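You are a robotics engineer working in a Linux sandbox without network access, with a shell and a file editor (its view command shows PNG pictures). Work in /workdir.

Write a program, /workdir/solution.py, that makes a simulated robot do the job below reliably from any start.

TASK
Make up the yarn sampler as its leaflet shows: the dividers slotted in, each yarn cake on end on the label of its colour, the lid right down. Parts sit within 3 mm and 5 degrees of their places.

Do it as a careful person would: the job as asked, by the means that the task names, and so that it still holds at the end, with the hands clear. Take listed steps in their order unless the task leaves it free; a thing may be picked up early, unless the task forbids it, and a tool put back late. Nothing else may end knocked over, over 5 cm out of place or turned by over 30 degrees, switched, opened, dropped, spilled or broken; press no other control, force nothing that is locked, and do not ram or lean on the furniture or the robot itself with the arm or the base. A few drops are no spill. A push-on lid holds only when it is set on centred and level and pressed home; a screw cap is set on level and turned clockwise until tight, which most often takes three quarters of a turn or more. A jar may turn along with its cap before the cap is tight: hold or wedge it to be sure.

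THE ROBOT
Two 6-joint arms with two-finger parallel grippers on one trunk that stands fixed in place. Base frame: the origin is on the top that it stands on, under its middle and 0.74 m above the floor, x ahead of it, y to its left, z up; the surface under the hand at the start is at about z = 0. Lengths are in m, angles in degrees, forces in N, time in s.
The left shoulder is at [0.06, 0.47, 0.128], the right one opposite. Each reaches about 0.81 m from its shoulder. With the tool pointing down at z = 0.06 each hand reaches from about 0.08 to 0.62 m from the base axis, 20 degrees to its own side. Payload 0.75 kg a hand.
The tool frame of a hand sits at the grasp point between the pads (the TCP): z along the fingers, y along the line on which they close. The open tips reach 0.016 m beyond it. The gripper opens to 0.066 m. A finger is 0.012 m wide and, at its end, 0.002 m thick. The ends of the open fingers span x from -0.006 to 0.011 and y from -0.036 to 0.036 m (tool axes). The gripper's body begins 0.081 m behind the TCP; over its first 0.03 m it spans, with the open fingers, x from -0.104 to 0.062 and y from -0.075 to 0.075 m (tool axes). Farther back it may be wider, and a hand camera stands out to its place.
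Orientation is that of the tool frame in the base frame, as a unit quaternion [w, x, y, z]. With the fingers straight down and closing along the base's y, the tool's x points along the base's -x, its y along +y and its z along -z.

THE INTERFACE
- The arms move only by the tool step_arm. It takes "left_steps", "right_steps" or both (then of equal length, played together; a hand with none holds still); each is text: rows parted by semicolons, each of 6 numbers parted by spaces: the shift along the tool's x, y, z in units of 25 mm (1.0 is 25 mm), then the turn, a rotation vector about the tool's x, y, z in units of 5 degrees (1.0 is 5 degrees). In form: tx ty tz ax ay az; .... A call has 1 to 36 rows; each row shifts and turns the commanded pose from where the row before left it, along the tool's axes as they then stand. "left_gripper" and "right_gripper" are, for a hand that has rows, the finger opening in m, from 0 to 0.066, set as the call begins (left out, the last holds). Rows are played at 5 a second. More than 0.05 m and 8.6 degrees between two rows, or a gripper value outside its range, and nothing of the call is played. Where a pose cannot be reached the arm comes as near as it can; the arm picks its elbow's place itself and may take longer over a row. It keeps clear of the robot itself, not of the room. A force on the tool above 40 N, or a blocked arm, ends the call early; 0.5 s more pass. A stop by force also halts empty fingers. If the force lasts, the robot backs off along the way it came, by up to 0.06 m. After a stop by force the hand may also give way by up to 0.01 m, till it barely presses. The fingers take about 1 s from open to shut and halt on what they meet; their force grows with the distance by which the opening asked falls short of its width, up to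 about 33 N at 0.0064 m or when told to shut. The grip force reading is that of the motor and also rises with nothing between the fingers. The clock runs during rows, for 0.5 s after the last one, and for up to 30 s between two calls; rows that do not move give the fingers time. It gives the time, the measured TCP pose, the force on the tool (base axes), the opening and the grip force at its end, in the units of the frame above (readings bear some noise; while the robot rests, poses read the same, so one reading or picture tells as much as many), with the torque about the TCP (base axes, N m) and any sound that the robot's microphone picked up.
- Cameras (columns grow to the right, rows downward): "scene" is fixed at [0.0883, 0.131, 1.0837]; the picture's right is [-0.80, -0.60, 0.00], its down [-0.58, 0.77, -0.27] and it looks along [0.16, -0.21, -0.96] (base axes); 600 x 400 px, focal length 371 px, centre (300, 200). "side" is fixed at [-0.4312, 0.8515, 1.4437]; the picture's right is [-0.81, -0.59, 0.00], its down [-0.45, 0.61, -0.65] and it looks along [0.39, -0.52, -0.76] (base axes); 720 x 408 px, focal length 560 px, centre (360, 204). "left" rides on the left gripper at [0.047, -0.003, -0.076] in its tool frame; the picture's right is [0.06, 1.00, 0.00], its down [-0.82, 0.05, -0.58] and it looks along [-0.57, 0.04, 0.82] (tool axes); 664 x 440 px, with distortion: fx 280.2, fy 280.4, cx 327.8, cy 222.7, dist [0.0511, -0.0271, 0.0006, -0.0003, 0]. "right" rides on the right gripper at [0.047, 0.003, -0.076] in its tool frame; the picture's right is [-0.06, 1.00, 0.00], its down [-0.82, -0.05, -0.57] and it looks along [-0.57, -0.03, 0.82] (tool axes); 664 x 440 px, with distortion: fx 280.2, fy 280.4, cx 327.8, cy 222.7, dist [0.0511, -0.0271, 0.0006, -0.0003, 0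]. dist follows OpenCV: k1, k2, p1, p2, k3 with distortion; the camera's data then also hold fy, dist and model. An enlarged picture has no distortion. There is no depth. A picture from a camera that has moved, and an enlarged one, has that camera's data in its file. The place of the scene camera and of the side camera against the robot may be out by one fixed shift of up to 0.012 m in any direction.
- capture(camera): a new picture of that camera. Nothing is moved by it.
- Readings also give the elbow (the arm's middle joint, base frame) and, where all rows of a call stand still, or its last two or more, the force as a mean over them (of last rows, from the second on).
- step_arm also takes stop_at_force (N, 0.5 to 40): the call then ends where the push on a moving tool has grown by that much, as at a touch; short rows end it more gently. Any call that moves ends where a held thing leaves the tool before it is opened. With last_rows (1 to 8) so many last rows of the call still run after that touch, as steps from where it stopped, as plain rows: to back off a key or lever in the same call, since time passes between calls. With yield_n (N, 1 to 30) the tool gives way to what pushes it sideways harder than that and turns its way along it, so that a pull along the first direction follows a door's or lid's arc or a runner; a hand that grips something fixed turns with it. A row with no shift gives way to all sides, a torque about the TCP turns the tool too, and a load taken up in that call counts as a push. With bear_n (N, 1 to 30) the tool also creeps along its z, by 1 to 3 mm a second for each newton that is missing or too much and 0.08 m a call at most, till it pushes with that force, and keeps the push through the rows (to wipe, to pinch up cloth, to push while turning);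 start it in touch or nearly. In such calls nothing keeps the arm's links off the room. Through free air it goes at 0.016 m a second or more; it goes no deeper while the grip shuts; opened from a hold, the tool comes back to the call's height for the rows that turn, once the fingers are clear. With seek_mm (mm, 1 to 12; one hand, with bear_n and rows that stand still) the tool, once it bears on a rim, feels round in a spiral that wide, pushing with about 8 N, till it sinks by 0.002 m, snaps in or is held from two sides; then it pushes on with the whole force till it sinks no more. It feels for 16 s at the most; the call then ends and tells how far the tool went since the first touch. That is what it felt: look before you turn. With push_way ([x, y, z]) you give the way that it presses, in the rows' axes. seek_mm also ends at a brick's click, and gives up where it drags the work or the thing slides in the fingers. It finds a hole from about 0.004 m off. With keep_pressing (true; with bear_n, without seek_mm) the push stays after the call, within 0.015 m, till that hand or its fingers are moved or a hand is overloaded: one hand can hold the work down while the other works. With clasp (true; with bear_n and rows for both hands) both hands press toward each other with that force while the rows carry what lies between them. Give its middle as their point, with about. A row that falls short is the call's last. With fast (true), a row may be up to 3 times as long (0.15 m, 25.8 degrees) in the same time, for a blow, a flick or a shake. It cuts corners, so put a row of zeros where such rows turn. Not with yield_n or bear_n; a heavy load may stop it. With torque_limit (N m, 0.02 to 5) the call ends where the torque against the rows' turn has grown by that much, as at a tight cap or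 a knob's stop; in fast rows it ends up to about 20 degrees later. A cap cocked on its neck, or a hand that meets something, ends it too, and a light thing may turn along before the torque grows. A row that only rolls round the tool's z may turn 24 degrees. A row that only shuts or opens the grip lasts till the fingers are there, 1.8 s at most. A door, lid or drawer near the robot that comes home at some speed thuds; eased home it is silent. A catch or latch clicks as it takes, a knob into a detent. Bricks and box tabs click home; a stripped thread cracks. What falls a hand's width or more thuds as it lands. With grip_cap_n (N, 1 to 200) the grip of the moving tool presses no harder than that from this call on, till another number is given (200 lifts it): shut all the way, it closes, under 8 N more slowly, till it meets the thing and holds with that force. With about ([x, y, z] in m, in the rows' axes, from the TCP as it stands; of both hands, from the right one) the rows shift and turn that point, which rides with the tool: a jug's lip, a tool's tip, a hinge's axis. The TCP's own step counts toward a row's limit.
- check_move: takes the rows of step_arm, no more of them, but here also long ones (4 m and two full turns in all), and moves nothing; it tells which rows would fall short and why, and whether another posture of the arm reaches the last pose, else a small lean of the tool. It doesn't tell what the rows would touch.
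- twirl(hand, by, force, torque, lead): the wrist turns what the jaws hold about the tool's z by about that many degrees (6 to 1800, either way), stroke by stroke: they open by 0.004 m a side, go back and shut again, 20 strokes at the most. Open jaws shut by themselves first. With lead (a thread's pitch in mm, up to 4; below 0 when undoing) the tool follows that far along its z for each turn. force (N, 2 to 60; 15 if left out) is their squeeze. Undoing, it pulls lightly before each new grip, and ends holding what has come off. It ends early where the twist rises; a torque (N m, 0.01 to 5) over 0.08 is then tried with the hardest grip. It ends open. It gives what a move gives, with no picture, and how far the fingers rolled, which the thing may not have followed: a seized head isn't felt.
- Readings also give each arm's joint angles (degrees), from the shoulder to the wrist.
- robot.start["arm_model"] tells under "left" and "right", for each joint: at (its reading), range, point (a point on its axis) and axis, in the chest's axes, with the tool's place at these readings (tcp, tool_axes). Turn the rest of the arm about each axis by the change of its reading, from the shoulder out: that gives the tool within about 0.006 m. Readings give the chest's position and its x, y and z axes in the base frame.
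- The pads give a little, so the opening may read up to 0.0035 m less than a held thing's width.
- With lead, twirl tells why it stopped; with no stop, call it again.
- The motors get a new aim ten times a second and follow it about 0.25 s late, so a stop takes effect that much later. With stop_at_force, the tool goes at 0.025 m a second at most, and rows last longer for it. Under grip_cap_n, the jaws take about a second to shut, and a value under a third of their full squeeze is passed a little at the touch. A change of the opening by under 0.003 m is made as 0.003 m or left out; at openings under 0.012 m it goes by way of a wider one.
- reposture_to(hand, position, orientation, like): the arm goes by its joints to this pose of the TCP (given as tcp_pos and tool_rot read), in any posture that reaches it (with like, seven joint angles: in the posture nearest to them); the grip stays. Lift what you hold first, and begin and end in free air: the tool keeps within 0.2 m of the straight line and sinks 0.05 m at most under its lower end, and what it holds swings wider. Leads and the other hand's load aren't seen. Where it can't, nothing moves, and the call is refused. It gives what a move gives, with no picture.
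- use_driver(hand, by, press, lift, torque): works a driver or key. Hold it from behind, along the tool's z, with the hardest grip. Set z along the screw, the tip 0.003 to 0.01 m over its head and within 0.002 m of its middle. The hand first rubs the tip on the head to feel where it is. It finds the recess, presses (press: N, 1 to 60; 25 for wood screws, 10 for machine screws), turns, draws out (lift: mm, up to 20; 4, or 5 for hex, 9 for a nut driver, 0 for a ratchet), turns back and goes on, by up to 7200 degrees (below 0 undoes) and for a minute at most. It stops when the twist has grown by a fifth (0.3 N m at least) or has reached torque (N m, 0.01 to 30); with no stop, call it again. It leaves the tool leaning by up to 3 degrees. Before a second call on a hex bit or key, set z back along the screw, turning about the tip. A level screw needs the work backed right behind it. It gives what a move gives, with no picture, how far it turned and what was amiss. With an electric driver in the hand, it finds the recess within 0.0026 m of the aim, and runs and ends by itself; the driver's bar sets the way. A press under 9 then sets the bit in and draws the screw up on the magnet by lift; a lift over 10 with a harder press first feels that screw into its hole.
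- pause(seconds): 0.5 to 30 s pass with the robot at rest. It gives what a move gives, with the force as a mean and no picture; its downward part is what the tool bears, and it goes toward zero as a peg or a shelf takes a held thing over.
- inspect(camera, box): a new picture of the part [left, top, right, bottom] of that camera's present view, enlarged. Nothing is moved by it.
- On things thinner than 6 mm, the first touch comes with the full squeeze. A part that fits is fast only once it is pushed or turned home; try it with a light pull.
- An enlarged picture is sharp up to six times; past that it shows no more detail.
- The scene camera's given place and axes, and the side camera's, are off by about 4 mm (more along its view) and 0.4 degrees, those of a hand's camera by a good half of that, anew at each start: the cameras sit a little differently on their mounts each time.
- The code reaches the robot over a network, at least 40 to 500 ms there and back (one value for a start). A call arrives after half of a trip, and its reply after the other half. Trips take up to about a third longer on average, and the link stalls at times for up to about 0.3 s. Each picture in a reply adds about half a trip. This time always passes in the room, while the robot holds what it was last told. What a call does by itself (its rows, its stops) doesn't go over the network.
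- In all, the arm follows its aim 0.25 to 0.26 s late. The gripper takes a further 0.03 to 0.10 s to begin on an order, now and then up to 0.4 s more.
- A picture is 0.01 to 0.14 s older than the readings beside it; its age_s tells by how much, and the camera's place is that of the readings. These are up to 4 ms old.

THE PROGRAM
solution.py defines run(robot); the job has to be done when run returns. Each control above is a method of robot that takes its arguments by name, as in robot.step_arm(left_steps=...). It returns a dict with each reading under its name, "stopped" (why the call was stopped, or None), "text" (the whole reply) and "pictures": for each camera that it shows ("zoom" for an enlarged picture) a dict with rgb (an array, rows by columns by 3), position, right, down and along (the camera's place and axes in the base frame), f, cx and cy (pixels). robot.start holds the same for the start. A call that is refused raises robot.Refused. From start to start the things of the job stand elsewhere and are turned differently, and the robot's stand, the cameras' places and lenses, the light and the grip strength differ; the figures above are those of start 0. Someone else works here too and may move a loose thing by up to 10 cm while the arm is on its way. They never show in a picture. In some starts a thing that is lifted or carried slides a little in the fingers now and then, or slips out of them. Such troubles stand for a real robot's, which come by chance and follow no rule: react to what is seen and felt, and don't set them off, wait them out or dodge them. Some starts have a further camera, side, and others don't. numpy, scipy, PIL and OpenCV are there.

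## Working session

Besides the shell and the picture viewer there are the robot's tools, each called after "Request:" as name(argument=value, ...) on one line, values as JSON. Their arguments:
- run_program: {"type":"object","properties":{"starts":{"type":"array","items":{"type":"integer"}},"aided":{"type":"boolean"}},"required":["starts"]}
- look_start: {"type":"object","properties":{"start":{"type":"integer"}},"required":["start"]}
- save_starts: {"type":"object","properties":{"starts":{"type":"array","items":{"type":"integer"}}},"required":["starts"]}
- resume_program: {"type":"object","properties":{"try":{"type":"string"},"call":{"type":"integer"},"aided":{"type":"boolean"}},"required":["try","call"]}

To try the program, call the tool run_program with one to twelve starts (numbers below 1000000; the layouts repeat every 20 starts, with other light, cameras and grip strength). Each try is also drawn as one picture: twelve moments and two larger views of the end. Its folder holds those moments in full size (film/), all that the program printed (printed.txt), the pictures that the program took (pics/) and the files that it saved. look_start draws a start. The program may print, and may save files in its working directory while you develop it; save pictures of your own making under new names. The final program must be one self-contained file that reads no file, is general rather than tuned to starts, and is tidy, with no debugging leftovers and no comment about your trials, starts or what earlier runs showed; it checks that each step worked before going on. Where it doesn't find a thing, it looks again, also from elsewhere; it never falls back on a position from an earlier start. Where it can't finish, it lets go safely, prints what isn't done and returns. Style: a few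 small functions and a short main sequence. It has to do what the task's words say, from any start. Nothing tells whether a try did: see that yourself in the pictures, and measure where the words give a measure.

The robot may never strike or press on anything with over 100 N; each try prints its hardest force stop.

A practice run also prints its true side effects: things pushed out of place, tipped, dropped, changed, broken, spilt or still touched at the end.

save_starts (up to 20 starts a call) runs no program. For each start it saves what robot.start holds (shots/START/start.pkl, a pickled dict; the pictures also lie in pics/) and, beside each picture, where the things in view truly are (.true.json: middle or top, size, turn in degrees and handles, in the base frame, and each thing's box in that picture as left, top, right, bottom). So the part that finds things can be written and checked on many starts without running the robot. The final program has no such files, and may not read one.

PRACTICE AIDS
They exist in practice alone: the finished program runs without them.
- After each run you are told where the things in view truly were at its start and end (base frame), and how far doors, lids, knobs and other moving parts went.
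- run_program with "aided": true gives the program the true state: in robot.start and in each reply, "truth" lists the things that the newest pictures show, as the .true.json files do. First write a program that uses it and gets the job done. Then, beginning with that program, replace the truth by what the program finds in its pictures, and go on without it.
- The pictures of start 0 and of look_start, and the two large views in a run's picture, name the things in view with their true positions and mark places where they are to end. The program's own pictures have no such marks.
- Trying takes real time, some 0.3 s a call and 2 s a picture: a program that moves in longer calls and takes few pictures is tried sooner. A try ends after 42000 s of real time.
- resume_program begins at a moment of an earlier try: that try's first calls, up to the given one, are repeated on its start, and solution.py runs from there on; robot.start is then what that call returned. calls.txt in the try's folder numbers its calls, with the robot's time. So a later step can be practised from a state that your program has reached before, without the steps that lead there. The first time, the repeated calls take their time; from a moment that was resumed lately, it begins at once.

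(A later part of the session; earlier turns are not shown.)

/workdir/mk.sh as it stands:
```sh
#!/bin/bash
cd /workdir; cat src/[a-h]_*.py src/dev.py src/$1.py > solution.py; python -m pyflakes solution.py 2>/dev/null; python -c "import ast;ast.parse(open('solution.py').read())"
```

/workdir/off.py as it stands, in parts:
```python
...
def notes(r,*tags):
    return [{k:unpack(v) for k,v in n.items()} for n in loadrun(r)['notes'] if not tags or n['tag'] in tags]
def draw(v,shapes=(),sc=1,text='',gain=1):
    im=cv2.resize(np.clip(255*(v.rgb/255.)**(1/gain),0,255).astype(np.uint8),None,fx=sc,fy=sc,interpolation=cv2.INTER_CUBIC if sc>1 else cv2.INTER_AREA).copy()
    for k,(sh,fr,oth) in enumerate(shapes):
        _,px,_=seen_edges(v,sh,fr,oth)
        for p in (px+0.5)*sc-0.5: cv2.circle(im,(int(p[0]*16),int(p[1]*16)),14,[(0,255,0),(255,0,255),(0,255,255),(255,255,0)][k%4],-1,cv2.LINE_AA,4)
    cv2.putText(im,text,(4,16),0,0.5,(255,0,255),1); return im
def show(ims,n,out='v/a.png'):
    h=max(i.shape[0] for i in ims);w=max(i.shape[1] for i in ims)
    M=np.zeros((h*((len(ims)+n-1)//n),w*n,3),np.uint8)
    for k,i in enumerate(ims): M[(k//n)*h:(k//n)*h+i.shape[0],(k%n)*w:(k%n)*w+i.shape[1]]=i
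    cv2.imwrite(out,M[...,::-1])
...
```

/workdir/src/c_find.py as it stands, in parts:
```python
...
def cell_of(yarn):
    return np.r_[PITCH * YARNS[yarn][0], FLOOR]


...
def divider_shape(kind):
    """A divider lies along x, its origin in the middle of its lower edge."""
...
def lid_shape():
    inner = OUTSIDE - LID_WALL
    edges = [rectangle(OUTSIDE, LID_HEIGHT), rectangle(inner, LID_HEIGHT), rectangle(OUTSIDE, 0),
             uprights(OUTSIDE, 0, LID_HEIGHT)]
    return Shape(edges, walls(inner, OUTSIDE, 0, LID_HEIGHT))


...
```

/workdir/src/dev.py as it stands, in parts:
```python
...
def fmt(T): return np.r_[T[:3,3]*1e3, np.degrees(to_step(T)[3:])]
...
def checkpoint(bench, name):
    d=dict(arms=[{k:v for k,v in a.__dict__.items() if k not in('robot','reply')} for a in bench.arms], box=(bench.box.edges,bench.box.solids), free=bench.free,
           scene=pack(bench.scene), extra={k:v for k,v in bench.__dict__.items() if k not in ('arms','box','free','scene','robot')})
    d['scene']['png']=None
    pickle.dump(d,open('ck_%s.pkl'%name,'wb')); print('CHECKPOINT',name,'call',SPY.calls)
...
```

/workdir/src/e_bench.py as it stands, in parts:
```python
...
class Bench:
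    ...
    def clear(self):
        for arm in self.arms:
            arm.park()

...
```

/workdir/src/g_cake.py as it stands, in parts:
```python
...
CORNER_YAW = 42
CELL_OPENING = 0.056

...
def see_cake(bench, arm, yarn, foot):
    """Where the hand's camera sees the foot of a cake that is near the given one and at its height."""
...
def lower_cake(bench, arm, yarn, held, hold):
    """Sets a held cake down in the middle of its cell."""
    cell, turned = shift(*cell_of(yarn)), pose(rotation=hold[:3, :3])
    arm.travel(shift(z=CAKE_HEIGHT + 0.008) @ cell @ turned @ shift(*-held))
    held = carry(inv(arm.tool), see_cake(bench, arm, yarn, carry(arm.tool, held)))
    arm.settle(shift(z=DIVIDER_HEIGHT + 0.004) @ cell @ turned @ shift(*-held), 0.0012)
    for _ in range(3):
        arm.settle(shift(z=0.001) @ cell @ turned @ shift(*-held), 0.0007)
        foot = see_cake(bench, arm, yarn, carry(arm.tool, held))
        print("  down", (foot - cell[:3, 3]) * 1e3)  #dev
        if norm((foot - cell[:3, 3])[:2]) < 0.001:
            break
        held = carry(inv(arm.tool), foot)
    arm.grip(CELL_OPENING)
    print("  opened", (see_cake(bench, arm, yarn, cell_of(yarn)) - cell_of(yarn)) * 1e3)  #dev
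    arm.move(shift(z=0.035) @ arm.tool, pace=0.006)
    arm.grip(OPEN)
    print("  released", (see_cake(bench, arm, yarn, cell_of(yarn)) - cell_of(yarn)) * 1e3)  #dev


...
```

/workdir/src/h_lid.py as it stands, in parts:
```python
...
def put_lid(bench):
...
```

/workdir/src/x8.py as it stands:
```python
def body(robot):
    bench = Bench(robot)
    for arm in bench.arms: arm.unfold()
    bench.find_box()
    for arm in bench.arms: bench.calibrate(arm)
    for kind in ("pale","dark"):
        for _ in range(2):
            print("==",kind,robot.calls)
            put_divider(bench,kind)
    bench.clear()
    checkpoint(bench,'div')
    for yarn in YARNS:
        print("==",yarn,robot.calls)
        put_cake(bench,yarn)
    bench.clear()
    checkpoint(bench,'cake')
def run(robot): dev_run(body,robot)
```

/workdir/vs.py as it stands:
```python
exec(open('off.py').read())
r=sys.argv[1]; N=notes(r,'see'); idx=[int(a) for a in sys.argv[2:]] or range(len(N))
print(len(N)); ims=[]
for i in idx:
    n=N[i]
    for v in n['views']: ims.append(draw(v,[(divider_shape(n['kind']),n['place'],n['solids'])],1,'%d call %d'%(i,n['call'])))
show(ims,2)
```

Request:
resume_program(try="017_start5", call=264)

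```text
start 5: the program crashed; ended at 944 s after 308 calls; force stops 0; side effects: none; picture: runs/018_start5/film.png
truly, at the start (base frame, m): pale divider middle [0.198, 0.068, 0.027], turned -90.0 degrees; dark divider middle [0.475, 0.068, 0.027], turned -90.0 degrees; pale divider middle [0.198, -0.156, 0.027], turned -90.0 degrees; dark divider middle [0.475, -0.156, 0.027], turned -90.0 degrees; sample cake middle [0.333, -0.383, 0.033], turned -90.0 degrees; sample cake middle [0.421, -0.206, 0.033], turned 94.0 degrees; sample cake middle [0.251, -0.301, 0.033], turned -10.0 degrees; sample cake middle [0.415, -0.383, 0.033], turned 30.0 degrees; sample cake middle [0.251, -0.219, 0.033], turned 70.0 degrees; sample cake middle [0.333, -0.219, 0.033], turned 110.0 degrees; sample cake middle [0.415, -0.301, 0.033], turned 150.0 degrees; sample cake middle [0.251, -0.383, 0.033], turned -170.0 degrees; sample cake middle [0.333, -0.301, 0.033], turned -130.0 degrees; sampler lid middle [0.341, 0.272, 0.041], turned 76.0 degrees; sampler box middle [0.335, -0.044, 0.028], turned -90.0 degrees; sampler board middle [0.34, -0.044, 0.011], turned -90.0 degrees
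truly, at the end (base frame, m): pale divider middle [0.364, -0.045, 0.032], turned -90.0 degrees; dark divider middle [0.334, -0.013, 0.032], turned 0.0 degrees; pale divider middle [0.304, -0.045, 0.032], turned -90.0 degrees; dark divider middle [0.334, -0.077, 0.032], turned -180.0 degrees; sample cake middle [0.394, 0.02, 0.038], turned -66.0 degrees; sample cake middle [0.395, -0.044, 0.038], turned 98.0 degrees; sample cake middle [0.393, -0.109, 0.038], turned -11.0 degrees; sample cake middle [0.333, 0.019, 0.038], turned 57.0 degrees; sample cake middle [0.334, -0.045, 0.038], turned 59.0 degrees; sample cake middle [0.333, -0.109, 0.038], turned 110.0 degrees; sample cake middle [0.273, 0.02, 0.038], turned 166.0 degrees; sample cake middle [0.275, -0.045, 0.038], turned -152.0 degrees; sample cake middle [0.274, -0.109, 0.038], turned -120.0 degrees; sampler lid middle [0.341, 0.272, 0.041], turned 76.0 degrees; yellow baby jumper middle [0.622, 0.741, 0.029], its own corners (two of the hem, then the upper outer ends) [[0.58, 0.812, 0.006], [0.688, 0.631, 0.009], [0.673, 0.771, 0.008], [0.665, 0.769, 0.005]], the middle of its top edge [0.659, 0.798, 0.019], 21% lying open; finishing basket middle [0.625, 0.725, 0.04], turned -90.0 degrees
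 [-0.4 -0.4  0. ]
  opened [-0.4 -0.4  0. ]
    locate right 0.72 [ 0.26 -0.64 -0.1  -0.06  0.01 -0.05]
    cake pink [-60.   0.   6.] [ 0.  -0.4  0. ]
  released [ 0.  -0.4  0. ]
    survey box 0.78 [-0.02 -0.01 -0.    0.    0.    0.01]
  scene pink [ 0.2 -0.2  0. ]
== cream 275
    survey box 0.79 [-0.    0.01 -0.    0.    0.   -0.  ]
  scene cream [  58.6 -192.    -6. ]
  plan right 4 32
    cake cream [  -1.4 -256.     0. ] [-0.8  0.8  0. ]
  gripped cream right 0.0494 4.4
    cake cream [  -2.2 -255.2    0. ] [1.2 2.  0. ]
    locate right 0.73 [-0.05 -0.21  0.54  0.03 -0.05  0.06]
    cake cream [-60.06 -65.7   57.41] [0. 0. 0.]
    first share 0.62
    locate right 0.66 [-0.63 -0.02  0.3  -0.01 -0.01  0.02]
    cake cream [-59.97 -63.71   7.12] [-0.8  0.4  0. ]
  down [-0.77  0.69  1.12]
    first share 0.65
    locate right 0.66 [-0.02  0.08  0.18  0.01 -0.   -0.02]
    cake cream [-60.27 -63.89   6.77] [0. 0. 0.]
  down [-0.27  0.11  0.77]
    first share 0.60
    locate right 0.37 [ 1.98  1.05 -0.63 -0.01 -0.04 -0.07]
    cake cream [-60. -64.   6.] [-0.8 -1.2  0. ]
  opened [-0.8 -1.2  0. ]
    first share 0.70
    locate right 0.69 [ 0.39  0.63 -0.09  0.01 -0.01  0.01]
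    cake cream [-60. -64.   6.] [-0.4 -0.8  0. ]
  released [-0.4 -0.8  0. ]
    survey box 0.79 [ 0.07 -0.86 -0.    0.    0.    0.07]
  scene cream [-0.6 -0.4  0. ]
Traceback (most recent call last):
  File "solution.py", line 1225, in run
    def run(robot): dev_run(body,robot)
                    ~~~~~~~^^^^^^^^^^^^
  File "solution.py", line 1200, in dev_run
    try: body(spy)
         ~~~~^^^^^
  File "solution.py", line 1222, in body
    checkpoint(bench,'cake')
    ~~~~~~~~~~^^^^^^^^^^^^^^
  File "solution.py", line 1205, in checkpoint
    scene=pack(bench.scene), extra={k:v for k,v in bench.__dict__.items() if k not in ('arms','box','free','scene','robot')})
          ~~~~^^^^^^^^^^^^^
  File "solution.py", line 1182, in pack
    d={k:x for k,x in v.__dict__.items() if k in ('given','pose','focal','centre','lens','size')}; d['png']=cv2.imencode('.png',v.rgb)[1]; d['_view']=1
                                                                                                                                ^^^^^
AttributeError: 'View' object has no attribute 'rgb'
```

```bash
cd /workdir && sed -i "s/d\['png'\]=cv2.imencode('.png',v.rgb)\[1\]; d\['_view'\]=1/d['png']=cv2.imencode('.png',v.rgb)[1] if hasattr(v,'rgb') else None; d['_view']=1/" src/dev.py; grep -h "==\|down\|!!\|gripped\|opened\|released\|scene\|plan\|CHECK\|survey box" runs/018_start5/printed.txt | grep -v "survey box.*\[ *-\?0\.[0-9]\?[0-9]\? \+-\?0\.0\?[0-9]\? " | cut -c1-120 | head -100; cat runs/018_start5/calls.txt | sed -n '260,268p;$p'
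```

```text
== red 0
    survey box 0.85 [ 0.09  0.13  0.   -0.   -0.   -0.06]
  scene red [ -61. -403.   -6.]
  plan right 16 18
  gripped red right 0.0494 4.0
  down [-1.51 -0.89  0.65]
  down [-0.77 -0.26  0.55]
  opened [-2.4 -1.2  0. ]
  released [-1.6 -0.4  0. ]
    survey box 0.81 [-0.1  -0.25 -0.    0.   -0.    0.01]
  scene red [-1.   0.8  0. ]
== orange 45
  scene orange [  26.6 -162.    -6. ]
  plan right 4 37
  gripped orange right 0.0486 6.7
  down [0.15 1.09 0.86]
  down [0.51 0.34 1.08]
  opened [-0.8  0.   0. ]
  released [0. 0. 0.]
    survey box 0.79 [ 0.13 -0.26 -0.    0.   -0.   -0.06]
  scene orange [0.  0.2 0. ]
== yellow 81
  scene yellow [-142.6 -192.6   -6. ]
  plan right 4 42
  gripped yellow right 0.049 4.4
  down [-0.9  -0.38  0.4 ]
  opened [-0.8 -0.4  0. ]
  released [-1.6 -0.8  0. ]
    survey box 0.80 [ 0.05 -0.12 -0.    0.   -0.   -0.04]
  scene yellow [-1.2 -0.2  0. ]
== green 112
  scene green [  81.4 -402.    -6. ]
  plan right 8 14
  gripped green right 0.049 6.3
  down [ 0.04 -0.48  1.58]
  opened [-2.  -1.2  0. ]
  released [-1.6 -1.6  0. ]
  scene green [-1.2 -0.6  0. ]
== teal 146
  scene teal [ -82.6 -175.    -6. ]
  plan right 4 53
  gripped teal right 0.049 6.6
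  down [-0.1  -0.21  0.22]
  opened [-1.2 -0.8  0. ]
  released [-0.4 -0.8  0. ]
  scene teal [-0.6 -0.6  0. ]
== blue 176
  scene blue [  -1.  -110.4   -6. ]
  plan right 4 43
  gripped blue right 0.049 7.2
  down [-0.91  0.05  0.42]
  opened [-1.6  0.   0. ]
  released [-1.2  0.   0. ]
  scene blue [-1.6  0.6  0. ]
== purple 202
  scene purple [ 141.  -320.6   -6. ]
  plan right 4 26
  gripped purple right 0.0486 6.9
  down [ 1.27 -0.01  0.37]
  down [-0.28  0.86  1.05]
  opened [-2.4 -0.4  0. ]
  released [-1.6  0.   0. ]
  scene purple [-1.2  0.4  0. ]
== pink 243
  scene pink [ -23.  -338.4   -6. ]
  plan right 4 25
  gripped pink right 0.0486 6.9
  down [-0.65 -1.31  0.28]
  down [-0.12 -0.48  1.32]
  opened [-0.4 -0.4  0. ]
  released [ 0.  -0.4  0. ]
  scene pink [ 0.2 -0.2  0. ]
== cream 275
  scene cream [  58.6 -192.    -6. ]
  plan right 4 32
  gripped cream right 0.0494 4.4
  down [-0.77  0.69  1.12]
  down [-0.27  0.11  0.77]
  opened [-0.8 -1.2  0. ]
  released [-0.4 -0.8  0. ]
    survey box 0.79 [ 0.07 -0.86 -0.    0.    0.    0.07]
  scene cream [-0.6 -0.4  0. ]
    scene=pack(bench.scene), extra={k:v for k,v in bench.__dict__.items() if k not in ('arms','box','free','scene','robo
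260 458.3 s capture
261 458.6 s capture
262 458.9 s inspect
263 466.4 s step_arm
264 471.9 s step_arm
265 472.1 s inspect
266 472.3 s inspect
267 472.6 s inspect
268 478.0 s step_arm
572 944.0 s inspect
```

```bash
cd /workdir && python - <<'E'
s=open('/workdir/src/g_cake.py').read()
s=s.replace('''    print("  opened", (see_cake(bench, arm, yarn, cell_of(yarn)) - cell_of(yarn)) * 1e3)  #dev
''','').replace('''    print("  released", (see_cake(bench, arm, yarn, cell_of(yarn)) - cell_of(yarn)) * 1e3)  #dev
''','').replace("CELL_OPENING = 0.056","CELL_OPENING = 0.055")
open('/workdir/src/g_cake.py','w').write(s)
s=open('/workdir/src/x8.py').read()
s=s.replace("    checkpoint(bench,'cake')\n","    checkpoint(bench,'cake')\n    put_lid(bench)\n    bench.clear()\n")
open('/workdir/src/x8.py','w').write(s)
E
./mk.sh x8
```

```text
(no output)
```

Request:
run_program(starts=[6,7])

```text
start 6: the program ran to its end; ended at 1116 s after 601 calls; force stops 0; side effects: none; picture: runs/019_start6/film.png
truly, at the start (base frame, m): pale divider middle [0.198, 0.068, 0.027], turned -90.0 degrees; dark divider middle [0.475, 0.068, 0.027], turned -90.0 degrees; pale divider middle [0.198, -0.156, 0.027], turned -90.0 degrees; dark divider middle [0.475, -0.156, 0.027], turned -90.0 degrees; sample cake middle [0.333, -0.383, 0.033], turned -90.0 degrees; sample cake middle [0.415, -0.219, 0.033], turned -50.0 degrees; sample cake middle [0.251, -0.301, 0.033], turned -10.0 degrees; sample cake middle [0.415, -0.383, 0.033], turned 30.0 degrees; sample cake middle [0.251, -0.219, 0.033], turned 70.0 degrees; sample cake middle [0.333, -0.219, 0.033], turned 110.0 degrees; sample cake middle [0.415, -0.301, 0.033], turned 150.0 degrees; sample cake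 middle [0.251, -0.383, 0.033], turned -170.0 degrees; sample cake middle [0.333, -0.301, 0.033], turned -130.0 degrees; sampler lid middle [0.386, 0.274, 0.041], turned 92.0 degrees; sampler box middle [0.335, -0.044, 0.028], turned -90.0 degrees; sampler board middle [0.34, -0.044, 0.011], turned -90.0 degrees
truly, at the end (base frame, m): pale divider middle [0.364, -0.044, 0.032], turned -90.0 degrees; dark divider middle [0.334, -0.012, 0.032], turned 0.0 degrees; pale divider middle [0.304, -0.044, 0.032], turned -90.0 degrees; dark divider middle [0.334, -0.076, 0.032], turned 180.0 degrees; sample cake middle [0.394, 0.02, 0.038], turned -65.0 degrees; sample cake middle [0.395, -0.043, 0.038], turned -42.0 degrees; sample cake middle [0.394, -0.108, 0.038], turned -8.0 degrees; sample cake middle [0.334, 0.019, 0.038], turned 58.0 degrees; sample cake middle [0.334, -0.044, 0.038], turned 60.0 degrees; sample cake middle [0.334, -0.107, 0.038], turned 110.0 degrees; sample cake middle [0.274, 0.019, 0.038], turned 166.0 degrees; sample cake middle [0.274, -0.044, 0.038], turned -150.0 degrees; sample cake middle [0.274, -0.107, 0.038], turned -119.0 degrees; sampler lid middle [0.335, -0.044, 0.063], turned 90.0 degrees; yellow baby jumper middle [0.622, 0.741, 0.029], its own corners (two of the hem, then the upper outer ends) [[0.581, 0.812, 0.006], [0.688, 0.63, 0.009], [0.673, 0.77, 0.008], [0.665, 0.769, 0.005]], the middle of its top edge [0.659, 0.798, 0.019], 21% lying open; finishing basket middle [0.625, 0.725, 0.04], turned -90.0 degrees
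x 0.83 [-0.01 -0.01  0.    0.   -0.    0.  ]
  scene cream [-0.4  1.2  0. ]
CHECKPOINT cake call 525
    survey box 0.85 [-0.01  0.    0.    0.   -0.   -0.01]
    lid [ 52.33 318.36  -1.32  -0.03  -0.17   1.67] 0.98
  plan left [ 52.33 318.36  -1.32  -0.03  -0.17   1.67] [ -1.11   1.03  59.43  60.17 153.52  -8.46]
  lid by hand 0.99 [ 1.21 -1.69  1.11 -0.16  0.22  0.14]
  gripped 0.0232 [-0.84 -0.08 -0.37 -0.04 -0.28  0.16]
    first share 0.52
    locate right 0.68 [ 2.25  0.01  0.45  0.06 -0.06 -0.21]
    first share 0.63
    locate right 0.62 [ 0.41  0.1   0.17  0.02 -0.   -0.03]
  lid seen 0.69 [-0.05  0.34 60.83  0.33  0.45 -0.15] vs expected [ 0.8  -0.47 -0.28 -0.56 -0.23  0.05] [-5.1, 14.7, -6.1]
    locate right 0.78 [-0.02  0.09 -0.09 -0.    0.01 -0.02]
  lid seen 0.67 [-0.44 -0.57 41.61  0.13 -0.23  0.13] vs expected [ 0.05  0.04  1.18  0.13 -0.19  0.13] [-1.5, 3.9, -6.1]
    locate right 0.73 [ 0.01  0.03 -0.06  0.    0.01 -0.02]
  lid seen 0.75 [ 0.06  0.32 39.83  0.13 -0.05  0.02] vs expected [-0.08  0.49 -0.52  0.1   0.02 -0.01] [-2.3, 6.0, -2.4]
    locate right 0.79 [ 0.04  0.19  0.09  0.01 -0.01 -0.01]
  lid seen 0.77 [ 0.59 -1.78 35.95 -0.3  -0.06  0.21] vs expected [ 0.12  0.2  -0.1   0.05  0.07  0.05] [0.3, -0.1, 1.2]
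  push 2
    locate right 0.70 [ 0.01  0.28  0.02  0.01 -0.01 -0.  ]
  lid seen 0.76 [ 0.39  0.69 22.05  0.07 -0.    0.18] vs expected [-0.31  0.76  0.6   0.07 -0.02  0.05] [2.3, -6.6, 4.6]
  push 5
    first share 0.69
    locate right 0.69 [ 0.03  0.12 -0.09  0.    0.01 -0.02]
  lid seen 0.67 [ 0.18  0.48 22.33  0.15  0.15  0.24] vs expected [ 0.16 -1.15  0.12 -0.19  0.09 -0.02] [-2.7, 5.3, 1.3]
  push 10
    first share 0.63
    locate right 0.61 [ 0.01  0.11 -0.09 -0.01 -0.   -0.  ]
  lid seen 0.70 [ 0.15  0.68 22.13  0.05  0.06  0.2 ] vs expected [-0.23  0.1  -0.15 -0.14  0.13  0.06] [7.5, -13.1, 5.1]
  push 16
    first share 0.65
    locate right 0.65 [ 0.33  0.07  0.12  0.01 -0.03 -0.02]
  lid seen 0.73 [ 0.15  0.84 22.11  0.11  0.08  0.19] vs expected [ 0.29  0.03  0.13 -0.06 -0.05  0.02] [-1.0, 5.8, 11.4]
  push 24
    first share 0.63
    locate right 0.63 [ 0.07 -0.06 -0.15 -0.02 -0.   -0.  ]
  lid seen 0.76 [ 0.32  0.87 21.74 -0.01  0.01  0.15] vs expected [ 0.07 -0.19 -0.53 -0.36 -0.04  0.04] [2.0, -0.8, 19.8]
    first share 0.58
    locate right 0.26 [-0.77  2.59  3.18  0.26 -0.23  0.19]
  lid seen 0.75 [ 0.43 -0.18 21.1  -0.28  0.39  0.03] vs expected [ 0.44 -0.92 -0.73 -0.34  0.43 -0.09] [0.3, 0.0, -5.5]

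start 7: the program crashed; ended at 219 s after 94 calls; force stops 0; side effects: none; picture: runs/019_start7/film.png
truly, at the start (base frame, m): pale divider middle [0.198, 0.068, 0.027], turned -90.0 degrees; dark divider middle [0.475, 0.068, 0.027], turned -90.0 degrees; pale divider middle [0.198, -0.156, 0.027], turned -90.0 degrees; dark divider middle [0.475, -0.156, 0.027], turned -90.0 degrees; sample cake middle [0.333, -0.383, 0.033], turned -90.0 degrees; sample cake middle [0.415, -0.219, 0.033], turned -50.0 degrees; sample cake middle [0.251, -0.301, 0.033], turned -10.0 degrees; sample cake middle [0.415, -0.383, 0.033], turned 30.0 degrees; sample cake middle [0.251, -0.219, 0.033], turned 70.0 degrees; sample cake middle [0.333, -0.219, 0.033], turned 110.0 degrees; sample cake middle [0.415, -0.301, 0.033], turned 150.0 degrees; sample cake middle [0.251, -0.383, 0.033], turned -170.0 degrees; sample cake middle [0.333, -0.301, 0.033], turned -130.0 degrees; sampler lid middle [0.351, 0.294, 0.041], turned 96.0 degrees; finishing basket middle [0.625, 0.725, 0.04], turned -90.0 degrees; yellow baby jumper middle [0.622, 0.741, 0.029], its own corners (two of the hem, then the upper outer ends) [[0.58, 0.812, 0.006], [0.688, 0.631, 0.009], [0.673, 0.771, 0.008], [0.665, 0.769, 0.005]], the middle of its top edge [0.659, 0.798, 0.019], 21% lying open
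truly, at the end (base frame, m): pale divider middle [0.198, 0.068, 0.027], turned -90.0 degrees; dark divider middle [0.475, 0.068, 0.027], turned -90.0 degrees; pale divider middle [0.304, -0.045, 0.032], turned -90.0 degrees; dark divider middle [0.475, -0.156, 0.027], turned -90.0 degrees; sample cake middle [0.333, -0.383, 0.033], turned -90.0 degrees; sample cake middle [0.415, -0.219, 0.033], turned -50.0 degrees; sample cake middle [0.251, -0.301, 0.033], turned -10.0 degrees; sample cake middle [0.415, -0.383, 0.033], turned 30.0 degrees; sample cake middle [0.251, -0.219, 0.033], turned 70.0 degrees; sample cake middle [0.333, -0.219, 0.033], turned 110.0 degrees; sample cake middle [0.415, -0.301, 0.033], turned 150.0 degrees; sample cake middle [0.251, -0.383, 0.033], turned -170.0 degrees; sample cake middle [0.333, -0.301, 0.033], turned -130.0 degrees; sampler lid middle [0.351, 0.294, 0.041], turned 96.0 degrees; sampler box middle [0.335, -0.045, 0.028], turned -90.0 degrees; sampler board middle [0.34, -0.044, 0.011], turned -90.0 degrees
right lean 4 width 0.0029 [ 1.74  0.   -0.38  0.   -0.    0.  ]
    locate right 0.81 [ 0.53  0.67  0.88  0.11 -0.1   0.05]
    locate left 0.74 [ 0.87  0.82 -0.16  0.08 -0.13 -0.02]
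    seen 0.87 vs expected [ 1.66 -0.5   0.08 -0.3  -0.15 -0.16]
  feet [ 4.79 -0.32 32.65  4.42 -1.29 44.34] [4.3, 5.5, -0.4]
    locate right 0.77 [ 0.19  0.16  0.04  0.02 -0.01 -0.  ]
    locate left 0.76 [-0.02 -0.    0.15 -0.02 -0.05 -0.  ]
    seen 0.84 vs expected [ 0.25 -0.09  0.22 -0.23  0.04 -0.05]
  feet [ 2.55  0.17 33.59  2.16 -0.22 45.6 ] [-1.9, -2.9, -0.3]
    locate right 0.87 [-0.08  0.7  -0.28 -0.03  0.01  0.03]
    first share 0.66
    locate left 0.68 [ 0.04  0.95 -0.97  0.07  0.05  0.06]
    seen 0.84 vs expected [-0.16 -0.11 -0.46 -0.35 -0.15  0.59]
  feet [-0.52 -1.63 24.67 -1.01  1.46 37.91] [4.6, 14.2, -1.1]
    locate right 0.73 [-0.15  0.    0.48  0.01 -0.01  0.  ]
    locate left 0.73 [ 0.14 -0.28  0.39 -0.04 -0.03 -0.03]
    seen 0.82 vs expected [ 0.19 -0.11 -0.07 -0.14 -0.46 -0.26]
  feet [-0.76 -1.58 24.94 -0.77 -2.84 23.16] [-4.1, -1.8, 1.9]
    locate right 0.73 [ 0.16 -0.01 -0.14 -0.03  0.01  0.  ]
    locate left 0.77 [-0.06  0.01  0.04 -0.   -0.01 -0.01]
    seen 0.84 vs expected [ 0.07  0.03  0.28  0.16 -0.06 -0.31]
  feet [-0.66 -0.25 18.17 -0.66 -0.31 17.87] [6.5, 10.5, -0.8]
    locate right 0.77 [-0.26  0.03  0.31 -0.01  0.01  0.02]
    locate left 0.74 [ 0.08 -0.05  0.14 -0.01 -0.03 -0.01]
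    seen 0.81 vs expected [0.11 0.03 0.11 0.05 0.09 0.02]
  feet [-0.52  0.05 -0.13 -0.52  0.18 -0.49] [3.9, 5.7, 10.3]
    locate right 0.88 [ 0.37  0.03 -0.47  0.02  0.03 -0.02]
    locate left 0.76 [-0.09  0.09  0.05 -0.01 -0.01 -0.01]
    seen 0.78 vs expected [-4.67  0.12  0.29 -0.62  0.06  0.1 ]
  released [-4.98  0.12 -0.28 -0.61  0.16  0.  ]
Traceback (most recent call last):
  File "solution.py", line 1232, in run
    def run(robot): dev_run(body,robot)
                    ~~~~~~~^^^^^^^^^^^^
  File "solution.py", line 1198, in dev_run
    try: body(spy)
         ~~~~^^^^^
  File "solution.py", line 1222, in body
    put_divider(bench,kind)
    ~~~~~~~~~~~^^^^^^^^^^^^
  File "solution.py", line 956, in put_divider
    raise Setback("the %s divider is not right down" % kind)
<run_path>.Setback: the pale divider is not right down
```

View /workdir/runs/019_start6/film.png

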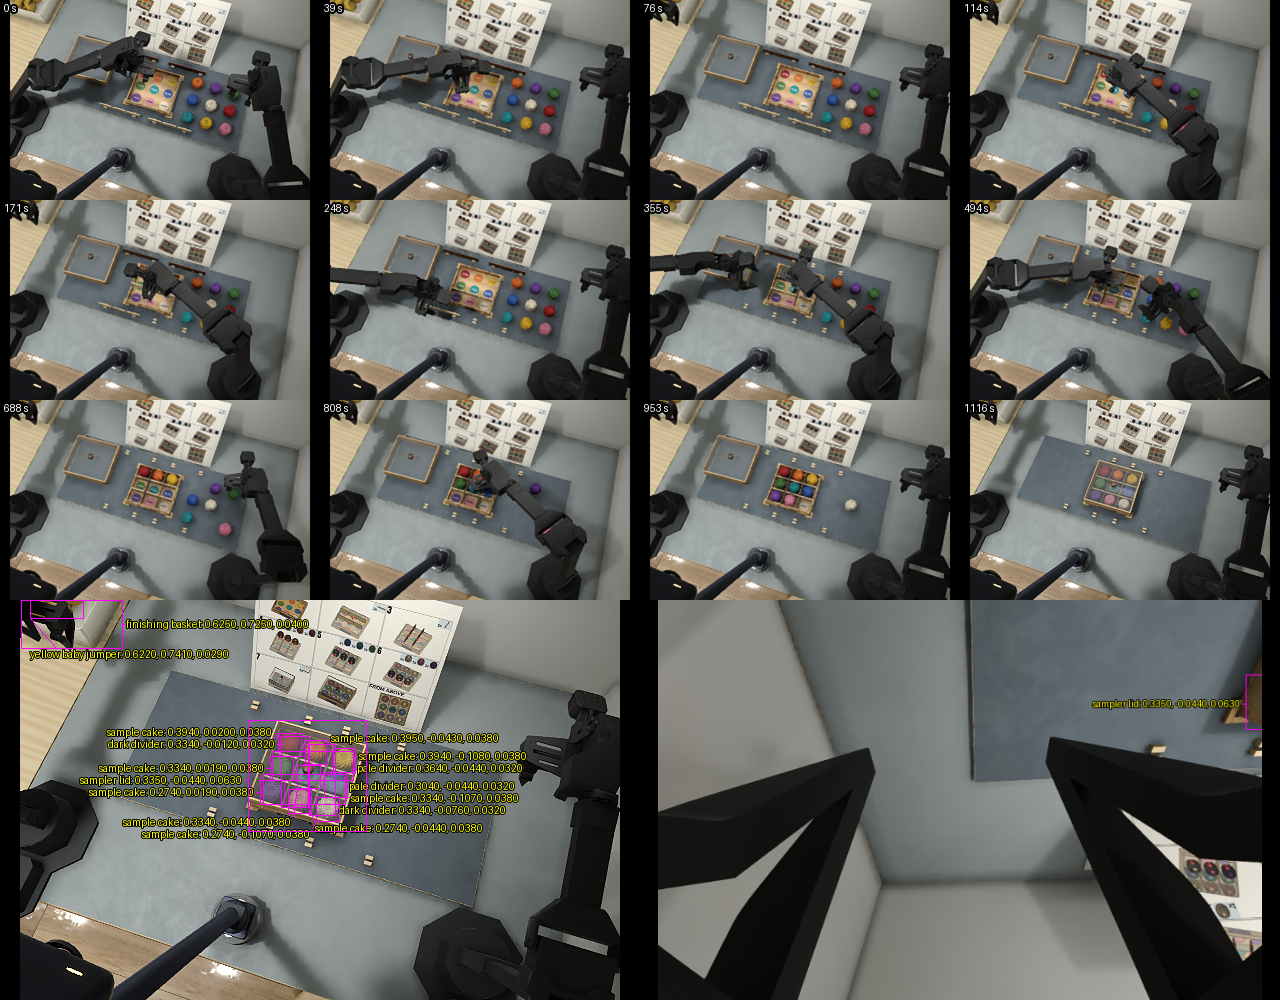

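```bash
cd /workdir && cat > t22.py <<'E'
exec(open('off.py').read())
N=notes('019_start6','lid')
ims=[]
for i in (0,2,len(N)-2,len(N)-1):
    n=N[i]
    for v in n['views']: ims.append(draw(v,[(lid_shape(),n['place'],n['solids'])],1,'%d call %d'%(i,n['call'])))
show(ims,3,'v/b.png')
E
python t22.py; python vs.py 019_start7 6
```

```text
7
```

View /workdir/v/b.png

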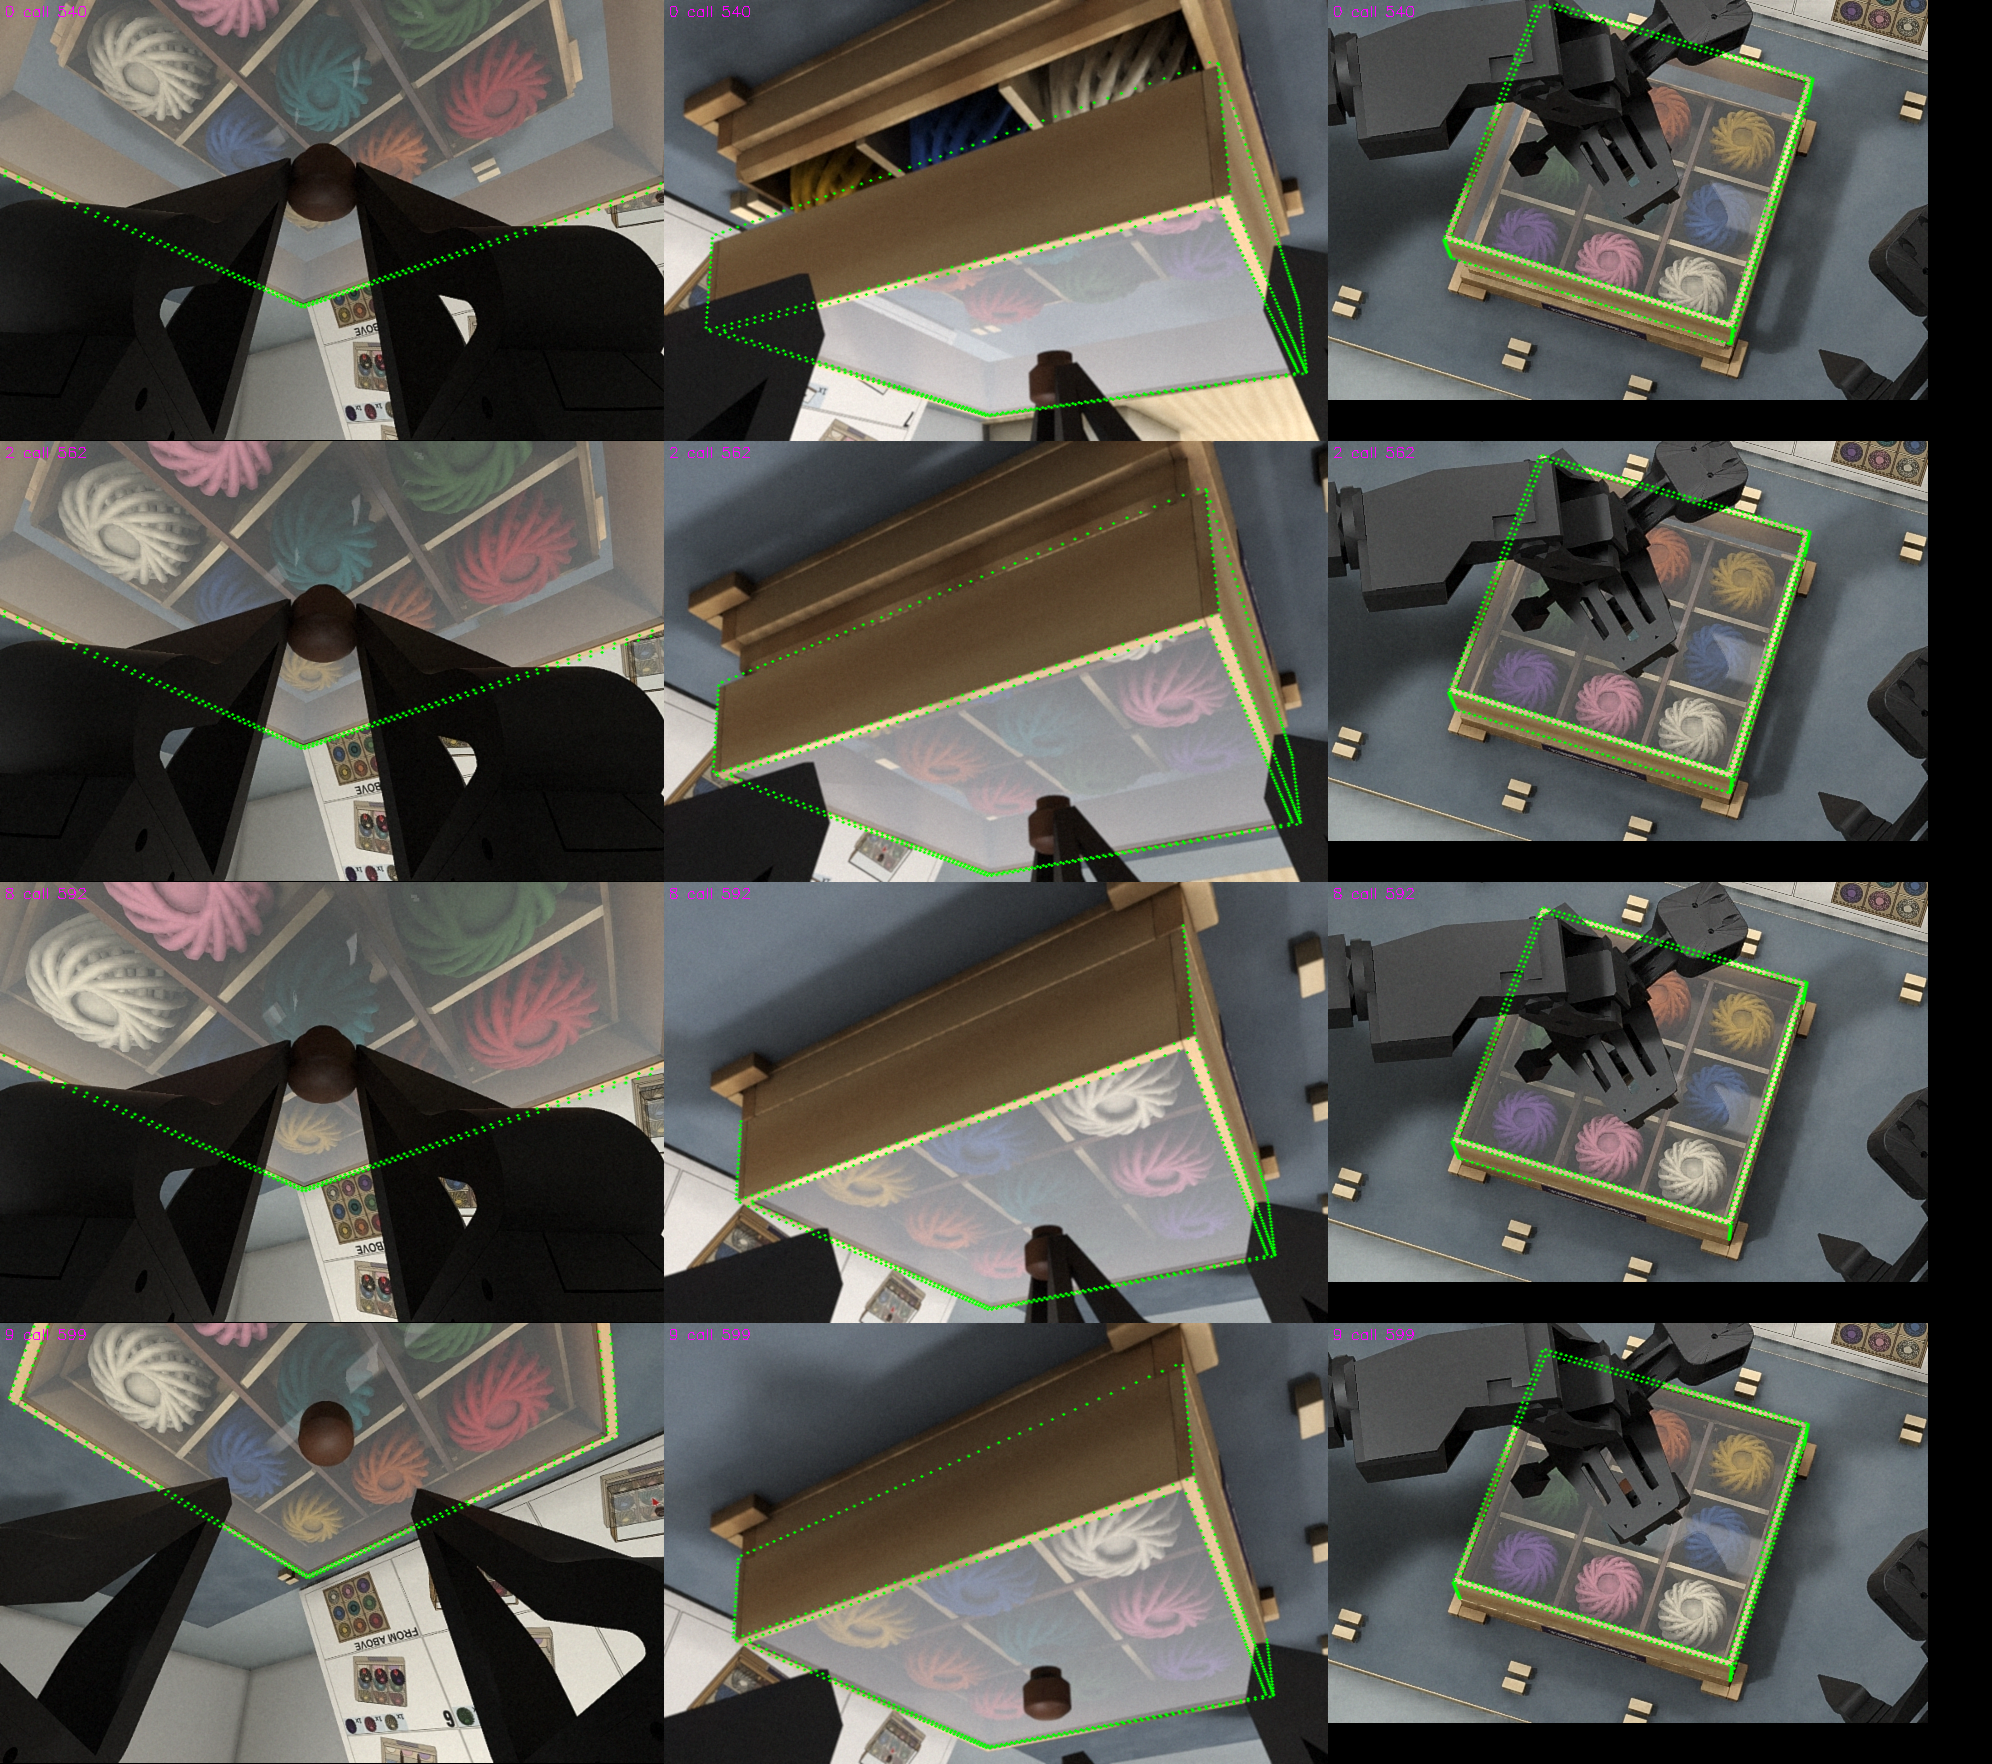

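View /workdir/v/a.png

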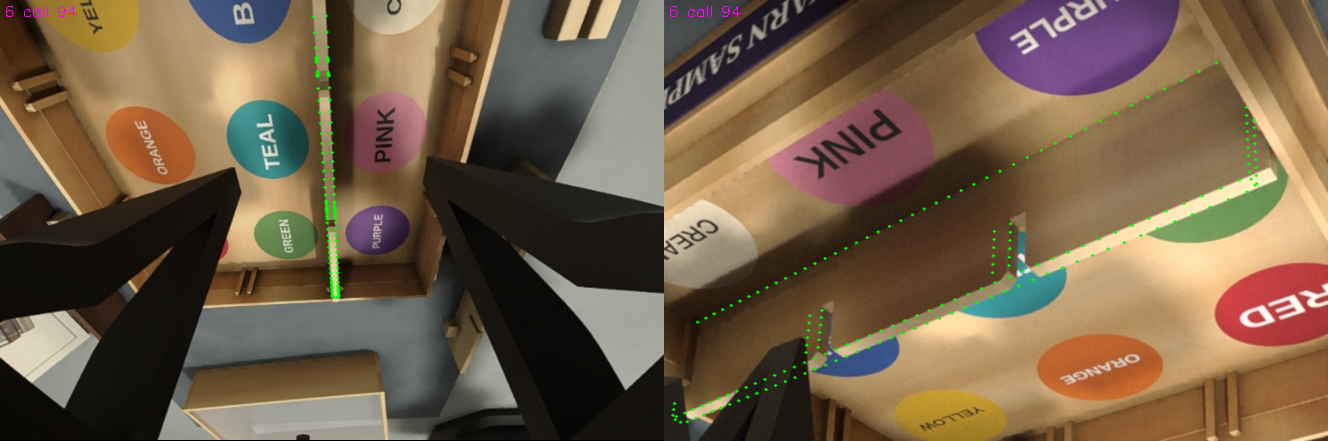

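```bash
cd /workdir && cat > t23.py <<'E'
exec(open('off.py').read())
import re
tot=0
for f in sorted(glob.glob('runs/01[5-9]*/printed.txt')):
    prev=''
    for l in open(f):
        if l.startswith('    seen'):
            tot+=1
            v=np.array(re.findall(r'-?\d+\.\d*',l),float)
            if abs(v[1])>2.2 or v[0]<0.72: print(f[5:17],prev,l.strip())
            prev=''
        if 'picked' in l: prev='first'
print(tot)
N=notes('019_start7','see')
n=N[1]; v=n['views'][1]
print(fmt(n['place']))
show([draw(v,[(divider_shape('pale'),n['place'],n['solids'])],2)],1)
E
python t23.py
```

```text
015_start1/p first seen 0.82 vs expected [-4.98  0.94  0.02  0.39  0.01  0.21]
015_start19/ first seen 0.78 vs expected [-3.26  0.11  2.56 -0.77 -0.25 -0.48]
015_start19/  seen 0.70 vs expected [ 0.31  0.33  0.12 -0.42 -2.88  0.32]
015_start19/  seen 0.70 vs expected [ 1.89 -0.08 -0.64  0.79 -2.67  0.49]
015_start19/  seen 0.71 vs expected [-0.02 -0.09 -0.01  0.16 -0.07  0.13]
015_start19/  seen 0.71 vs expected [ 0.39 -0.34 -0.47  0.08 -1.07 -0.62]
015_start19/  seen 0.71 vs expected [ 0.39  0.04  0.16  0.09 -0.53  0.02]
015_start4/p first seen 0.80 vs expected [-4.97 -0.25  0.41 -0.38  0.04 -0.14]
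015_start4/p first seen 0.81 vs expected [-3.18  0.48  2.09  0.57  0.41  0.19]
016_start1/p first seen 0.81 vs expected [-3.06  0.81 -0.    0.34  0.02  0.21]
016_start1/p first seen 0.83 vs expected [-2.68 -0.02  0.73 -0.2  -0.45 -0.12]
016_start1/p first seen 0.72 vs expected [-3.3   0.72  3.12  0.36 -0.14  0.27]
016_start1/p  seen 0.64 vs expected [ 0.41  0.07  0.46  0.17 -0.04  0.  ]
016_start1/p  seen 0.71 vs expected [ 0.06 -0.2   0.36 -0.26 -0.24  0.52]
016_start1/p  seen 0.69 vs expected [-0.48  0.08  0.12  0.2   0.05 -0.25]
016_start1/p first seen 0.85 vs expected [-6.04  0.04  1.8  -0.09 -0.07 -0.14]
016_start19/ first seen 0.80 vs expected [-3.28 -0.1   2.44 -0.41 -0.19 -0.24]
016_start19/ first seen 0.68 vs expected [ 0.38 -0.54  0.28 -0.57 -0.4   0.01]
016_start2/p first seen 0.92 vs expected [-4.19 -0.38  1.26  0.54 -0.09 -0.05]
016_start2/p  seen 0.69 vs expected [-0.11 -0.07  0.13 -0.56  0.04  0.61]
016_start2/p  seen 0.71 vs expected [ 0.01  0.03  0.13  0.23 -0.26 -0.59]
016_start2/p  seen 0.71 vs expected [ 0.02 -0.32 -0.04  0.03  0.02 -0.08]
016_start2/p  seen 0.68 vs expected [-0.04  0.21  0.02  0.33 -0.2  -0.21]
016_start2/p first seen 0.81 vs expected [-7.99 -0.45  1.59 -0.73  0.09 -0.16]
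016_start3/p first seen 0.83 vs expected [-2.97 -0.    0.78 -0.64 -0.55 -0.29]
017_start5/p first seen 0.82 vs expected [-5.73 -0.38 -0.08 -0.19  0.02 -0.18]
017_start5/p first seen 0.88 vs expected [-4.65 -0.46  4.4  -0.37 -0.05 -0.16]
017_start5/p first seen 0.66 vs expected [-6.29  0.77  0.58  0.39 -0.05 -0.01]
017_start5/p  seen 0.69 vs expected [ 0.22  0.16  0.04  0.31 -0.03  0.02]
017_start5/p  seen 0.71 vs expected [-0.11 -0.17  0.02 -0.26  0.02  0.7 ]
017_start5/p  seen 0.69 vs expected [-0.34 -0.03  0.16  0.26 -0.   -0.06]
019_start6/p first seen 0.89 vs expected [-2.21 -0.05  0.46 -0.42  0.03  0.06]
019_start6/p first seen 0.85 vs expected [-2.63  0.01  2.4  -0.29  0.16  0.04]
019_start6/p first seen 0.77 vs expected [-7.34  0.6   2.33  0.25 -0.7   0.04]
019_start7/p  seen 0.78 vs expected [-4.67  0.12  0.29 -0.62  0.06  0.1 ]
300
[-29.97   2.36  45.59   2.76  -3.02  89.84]
```

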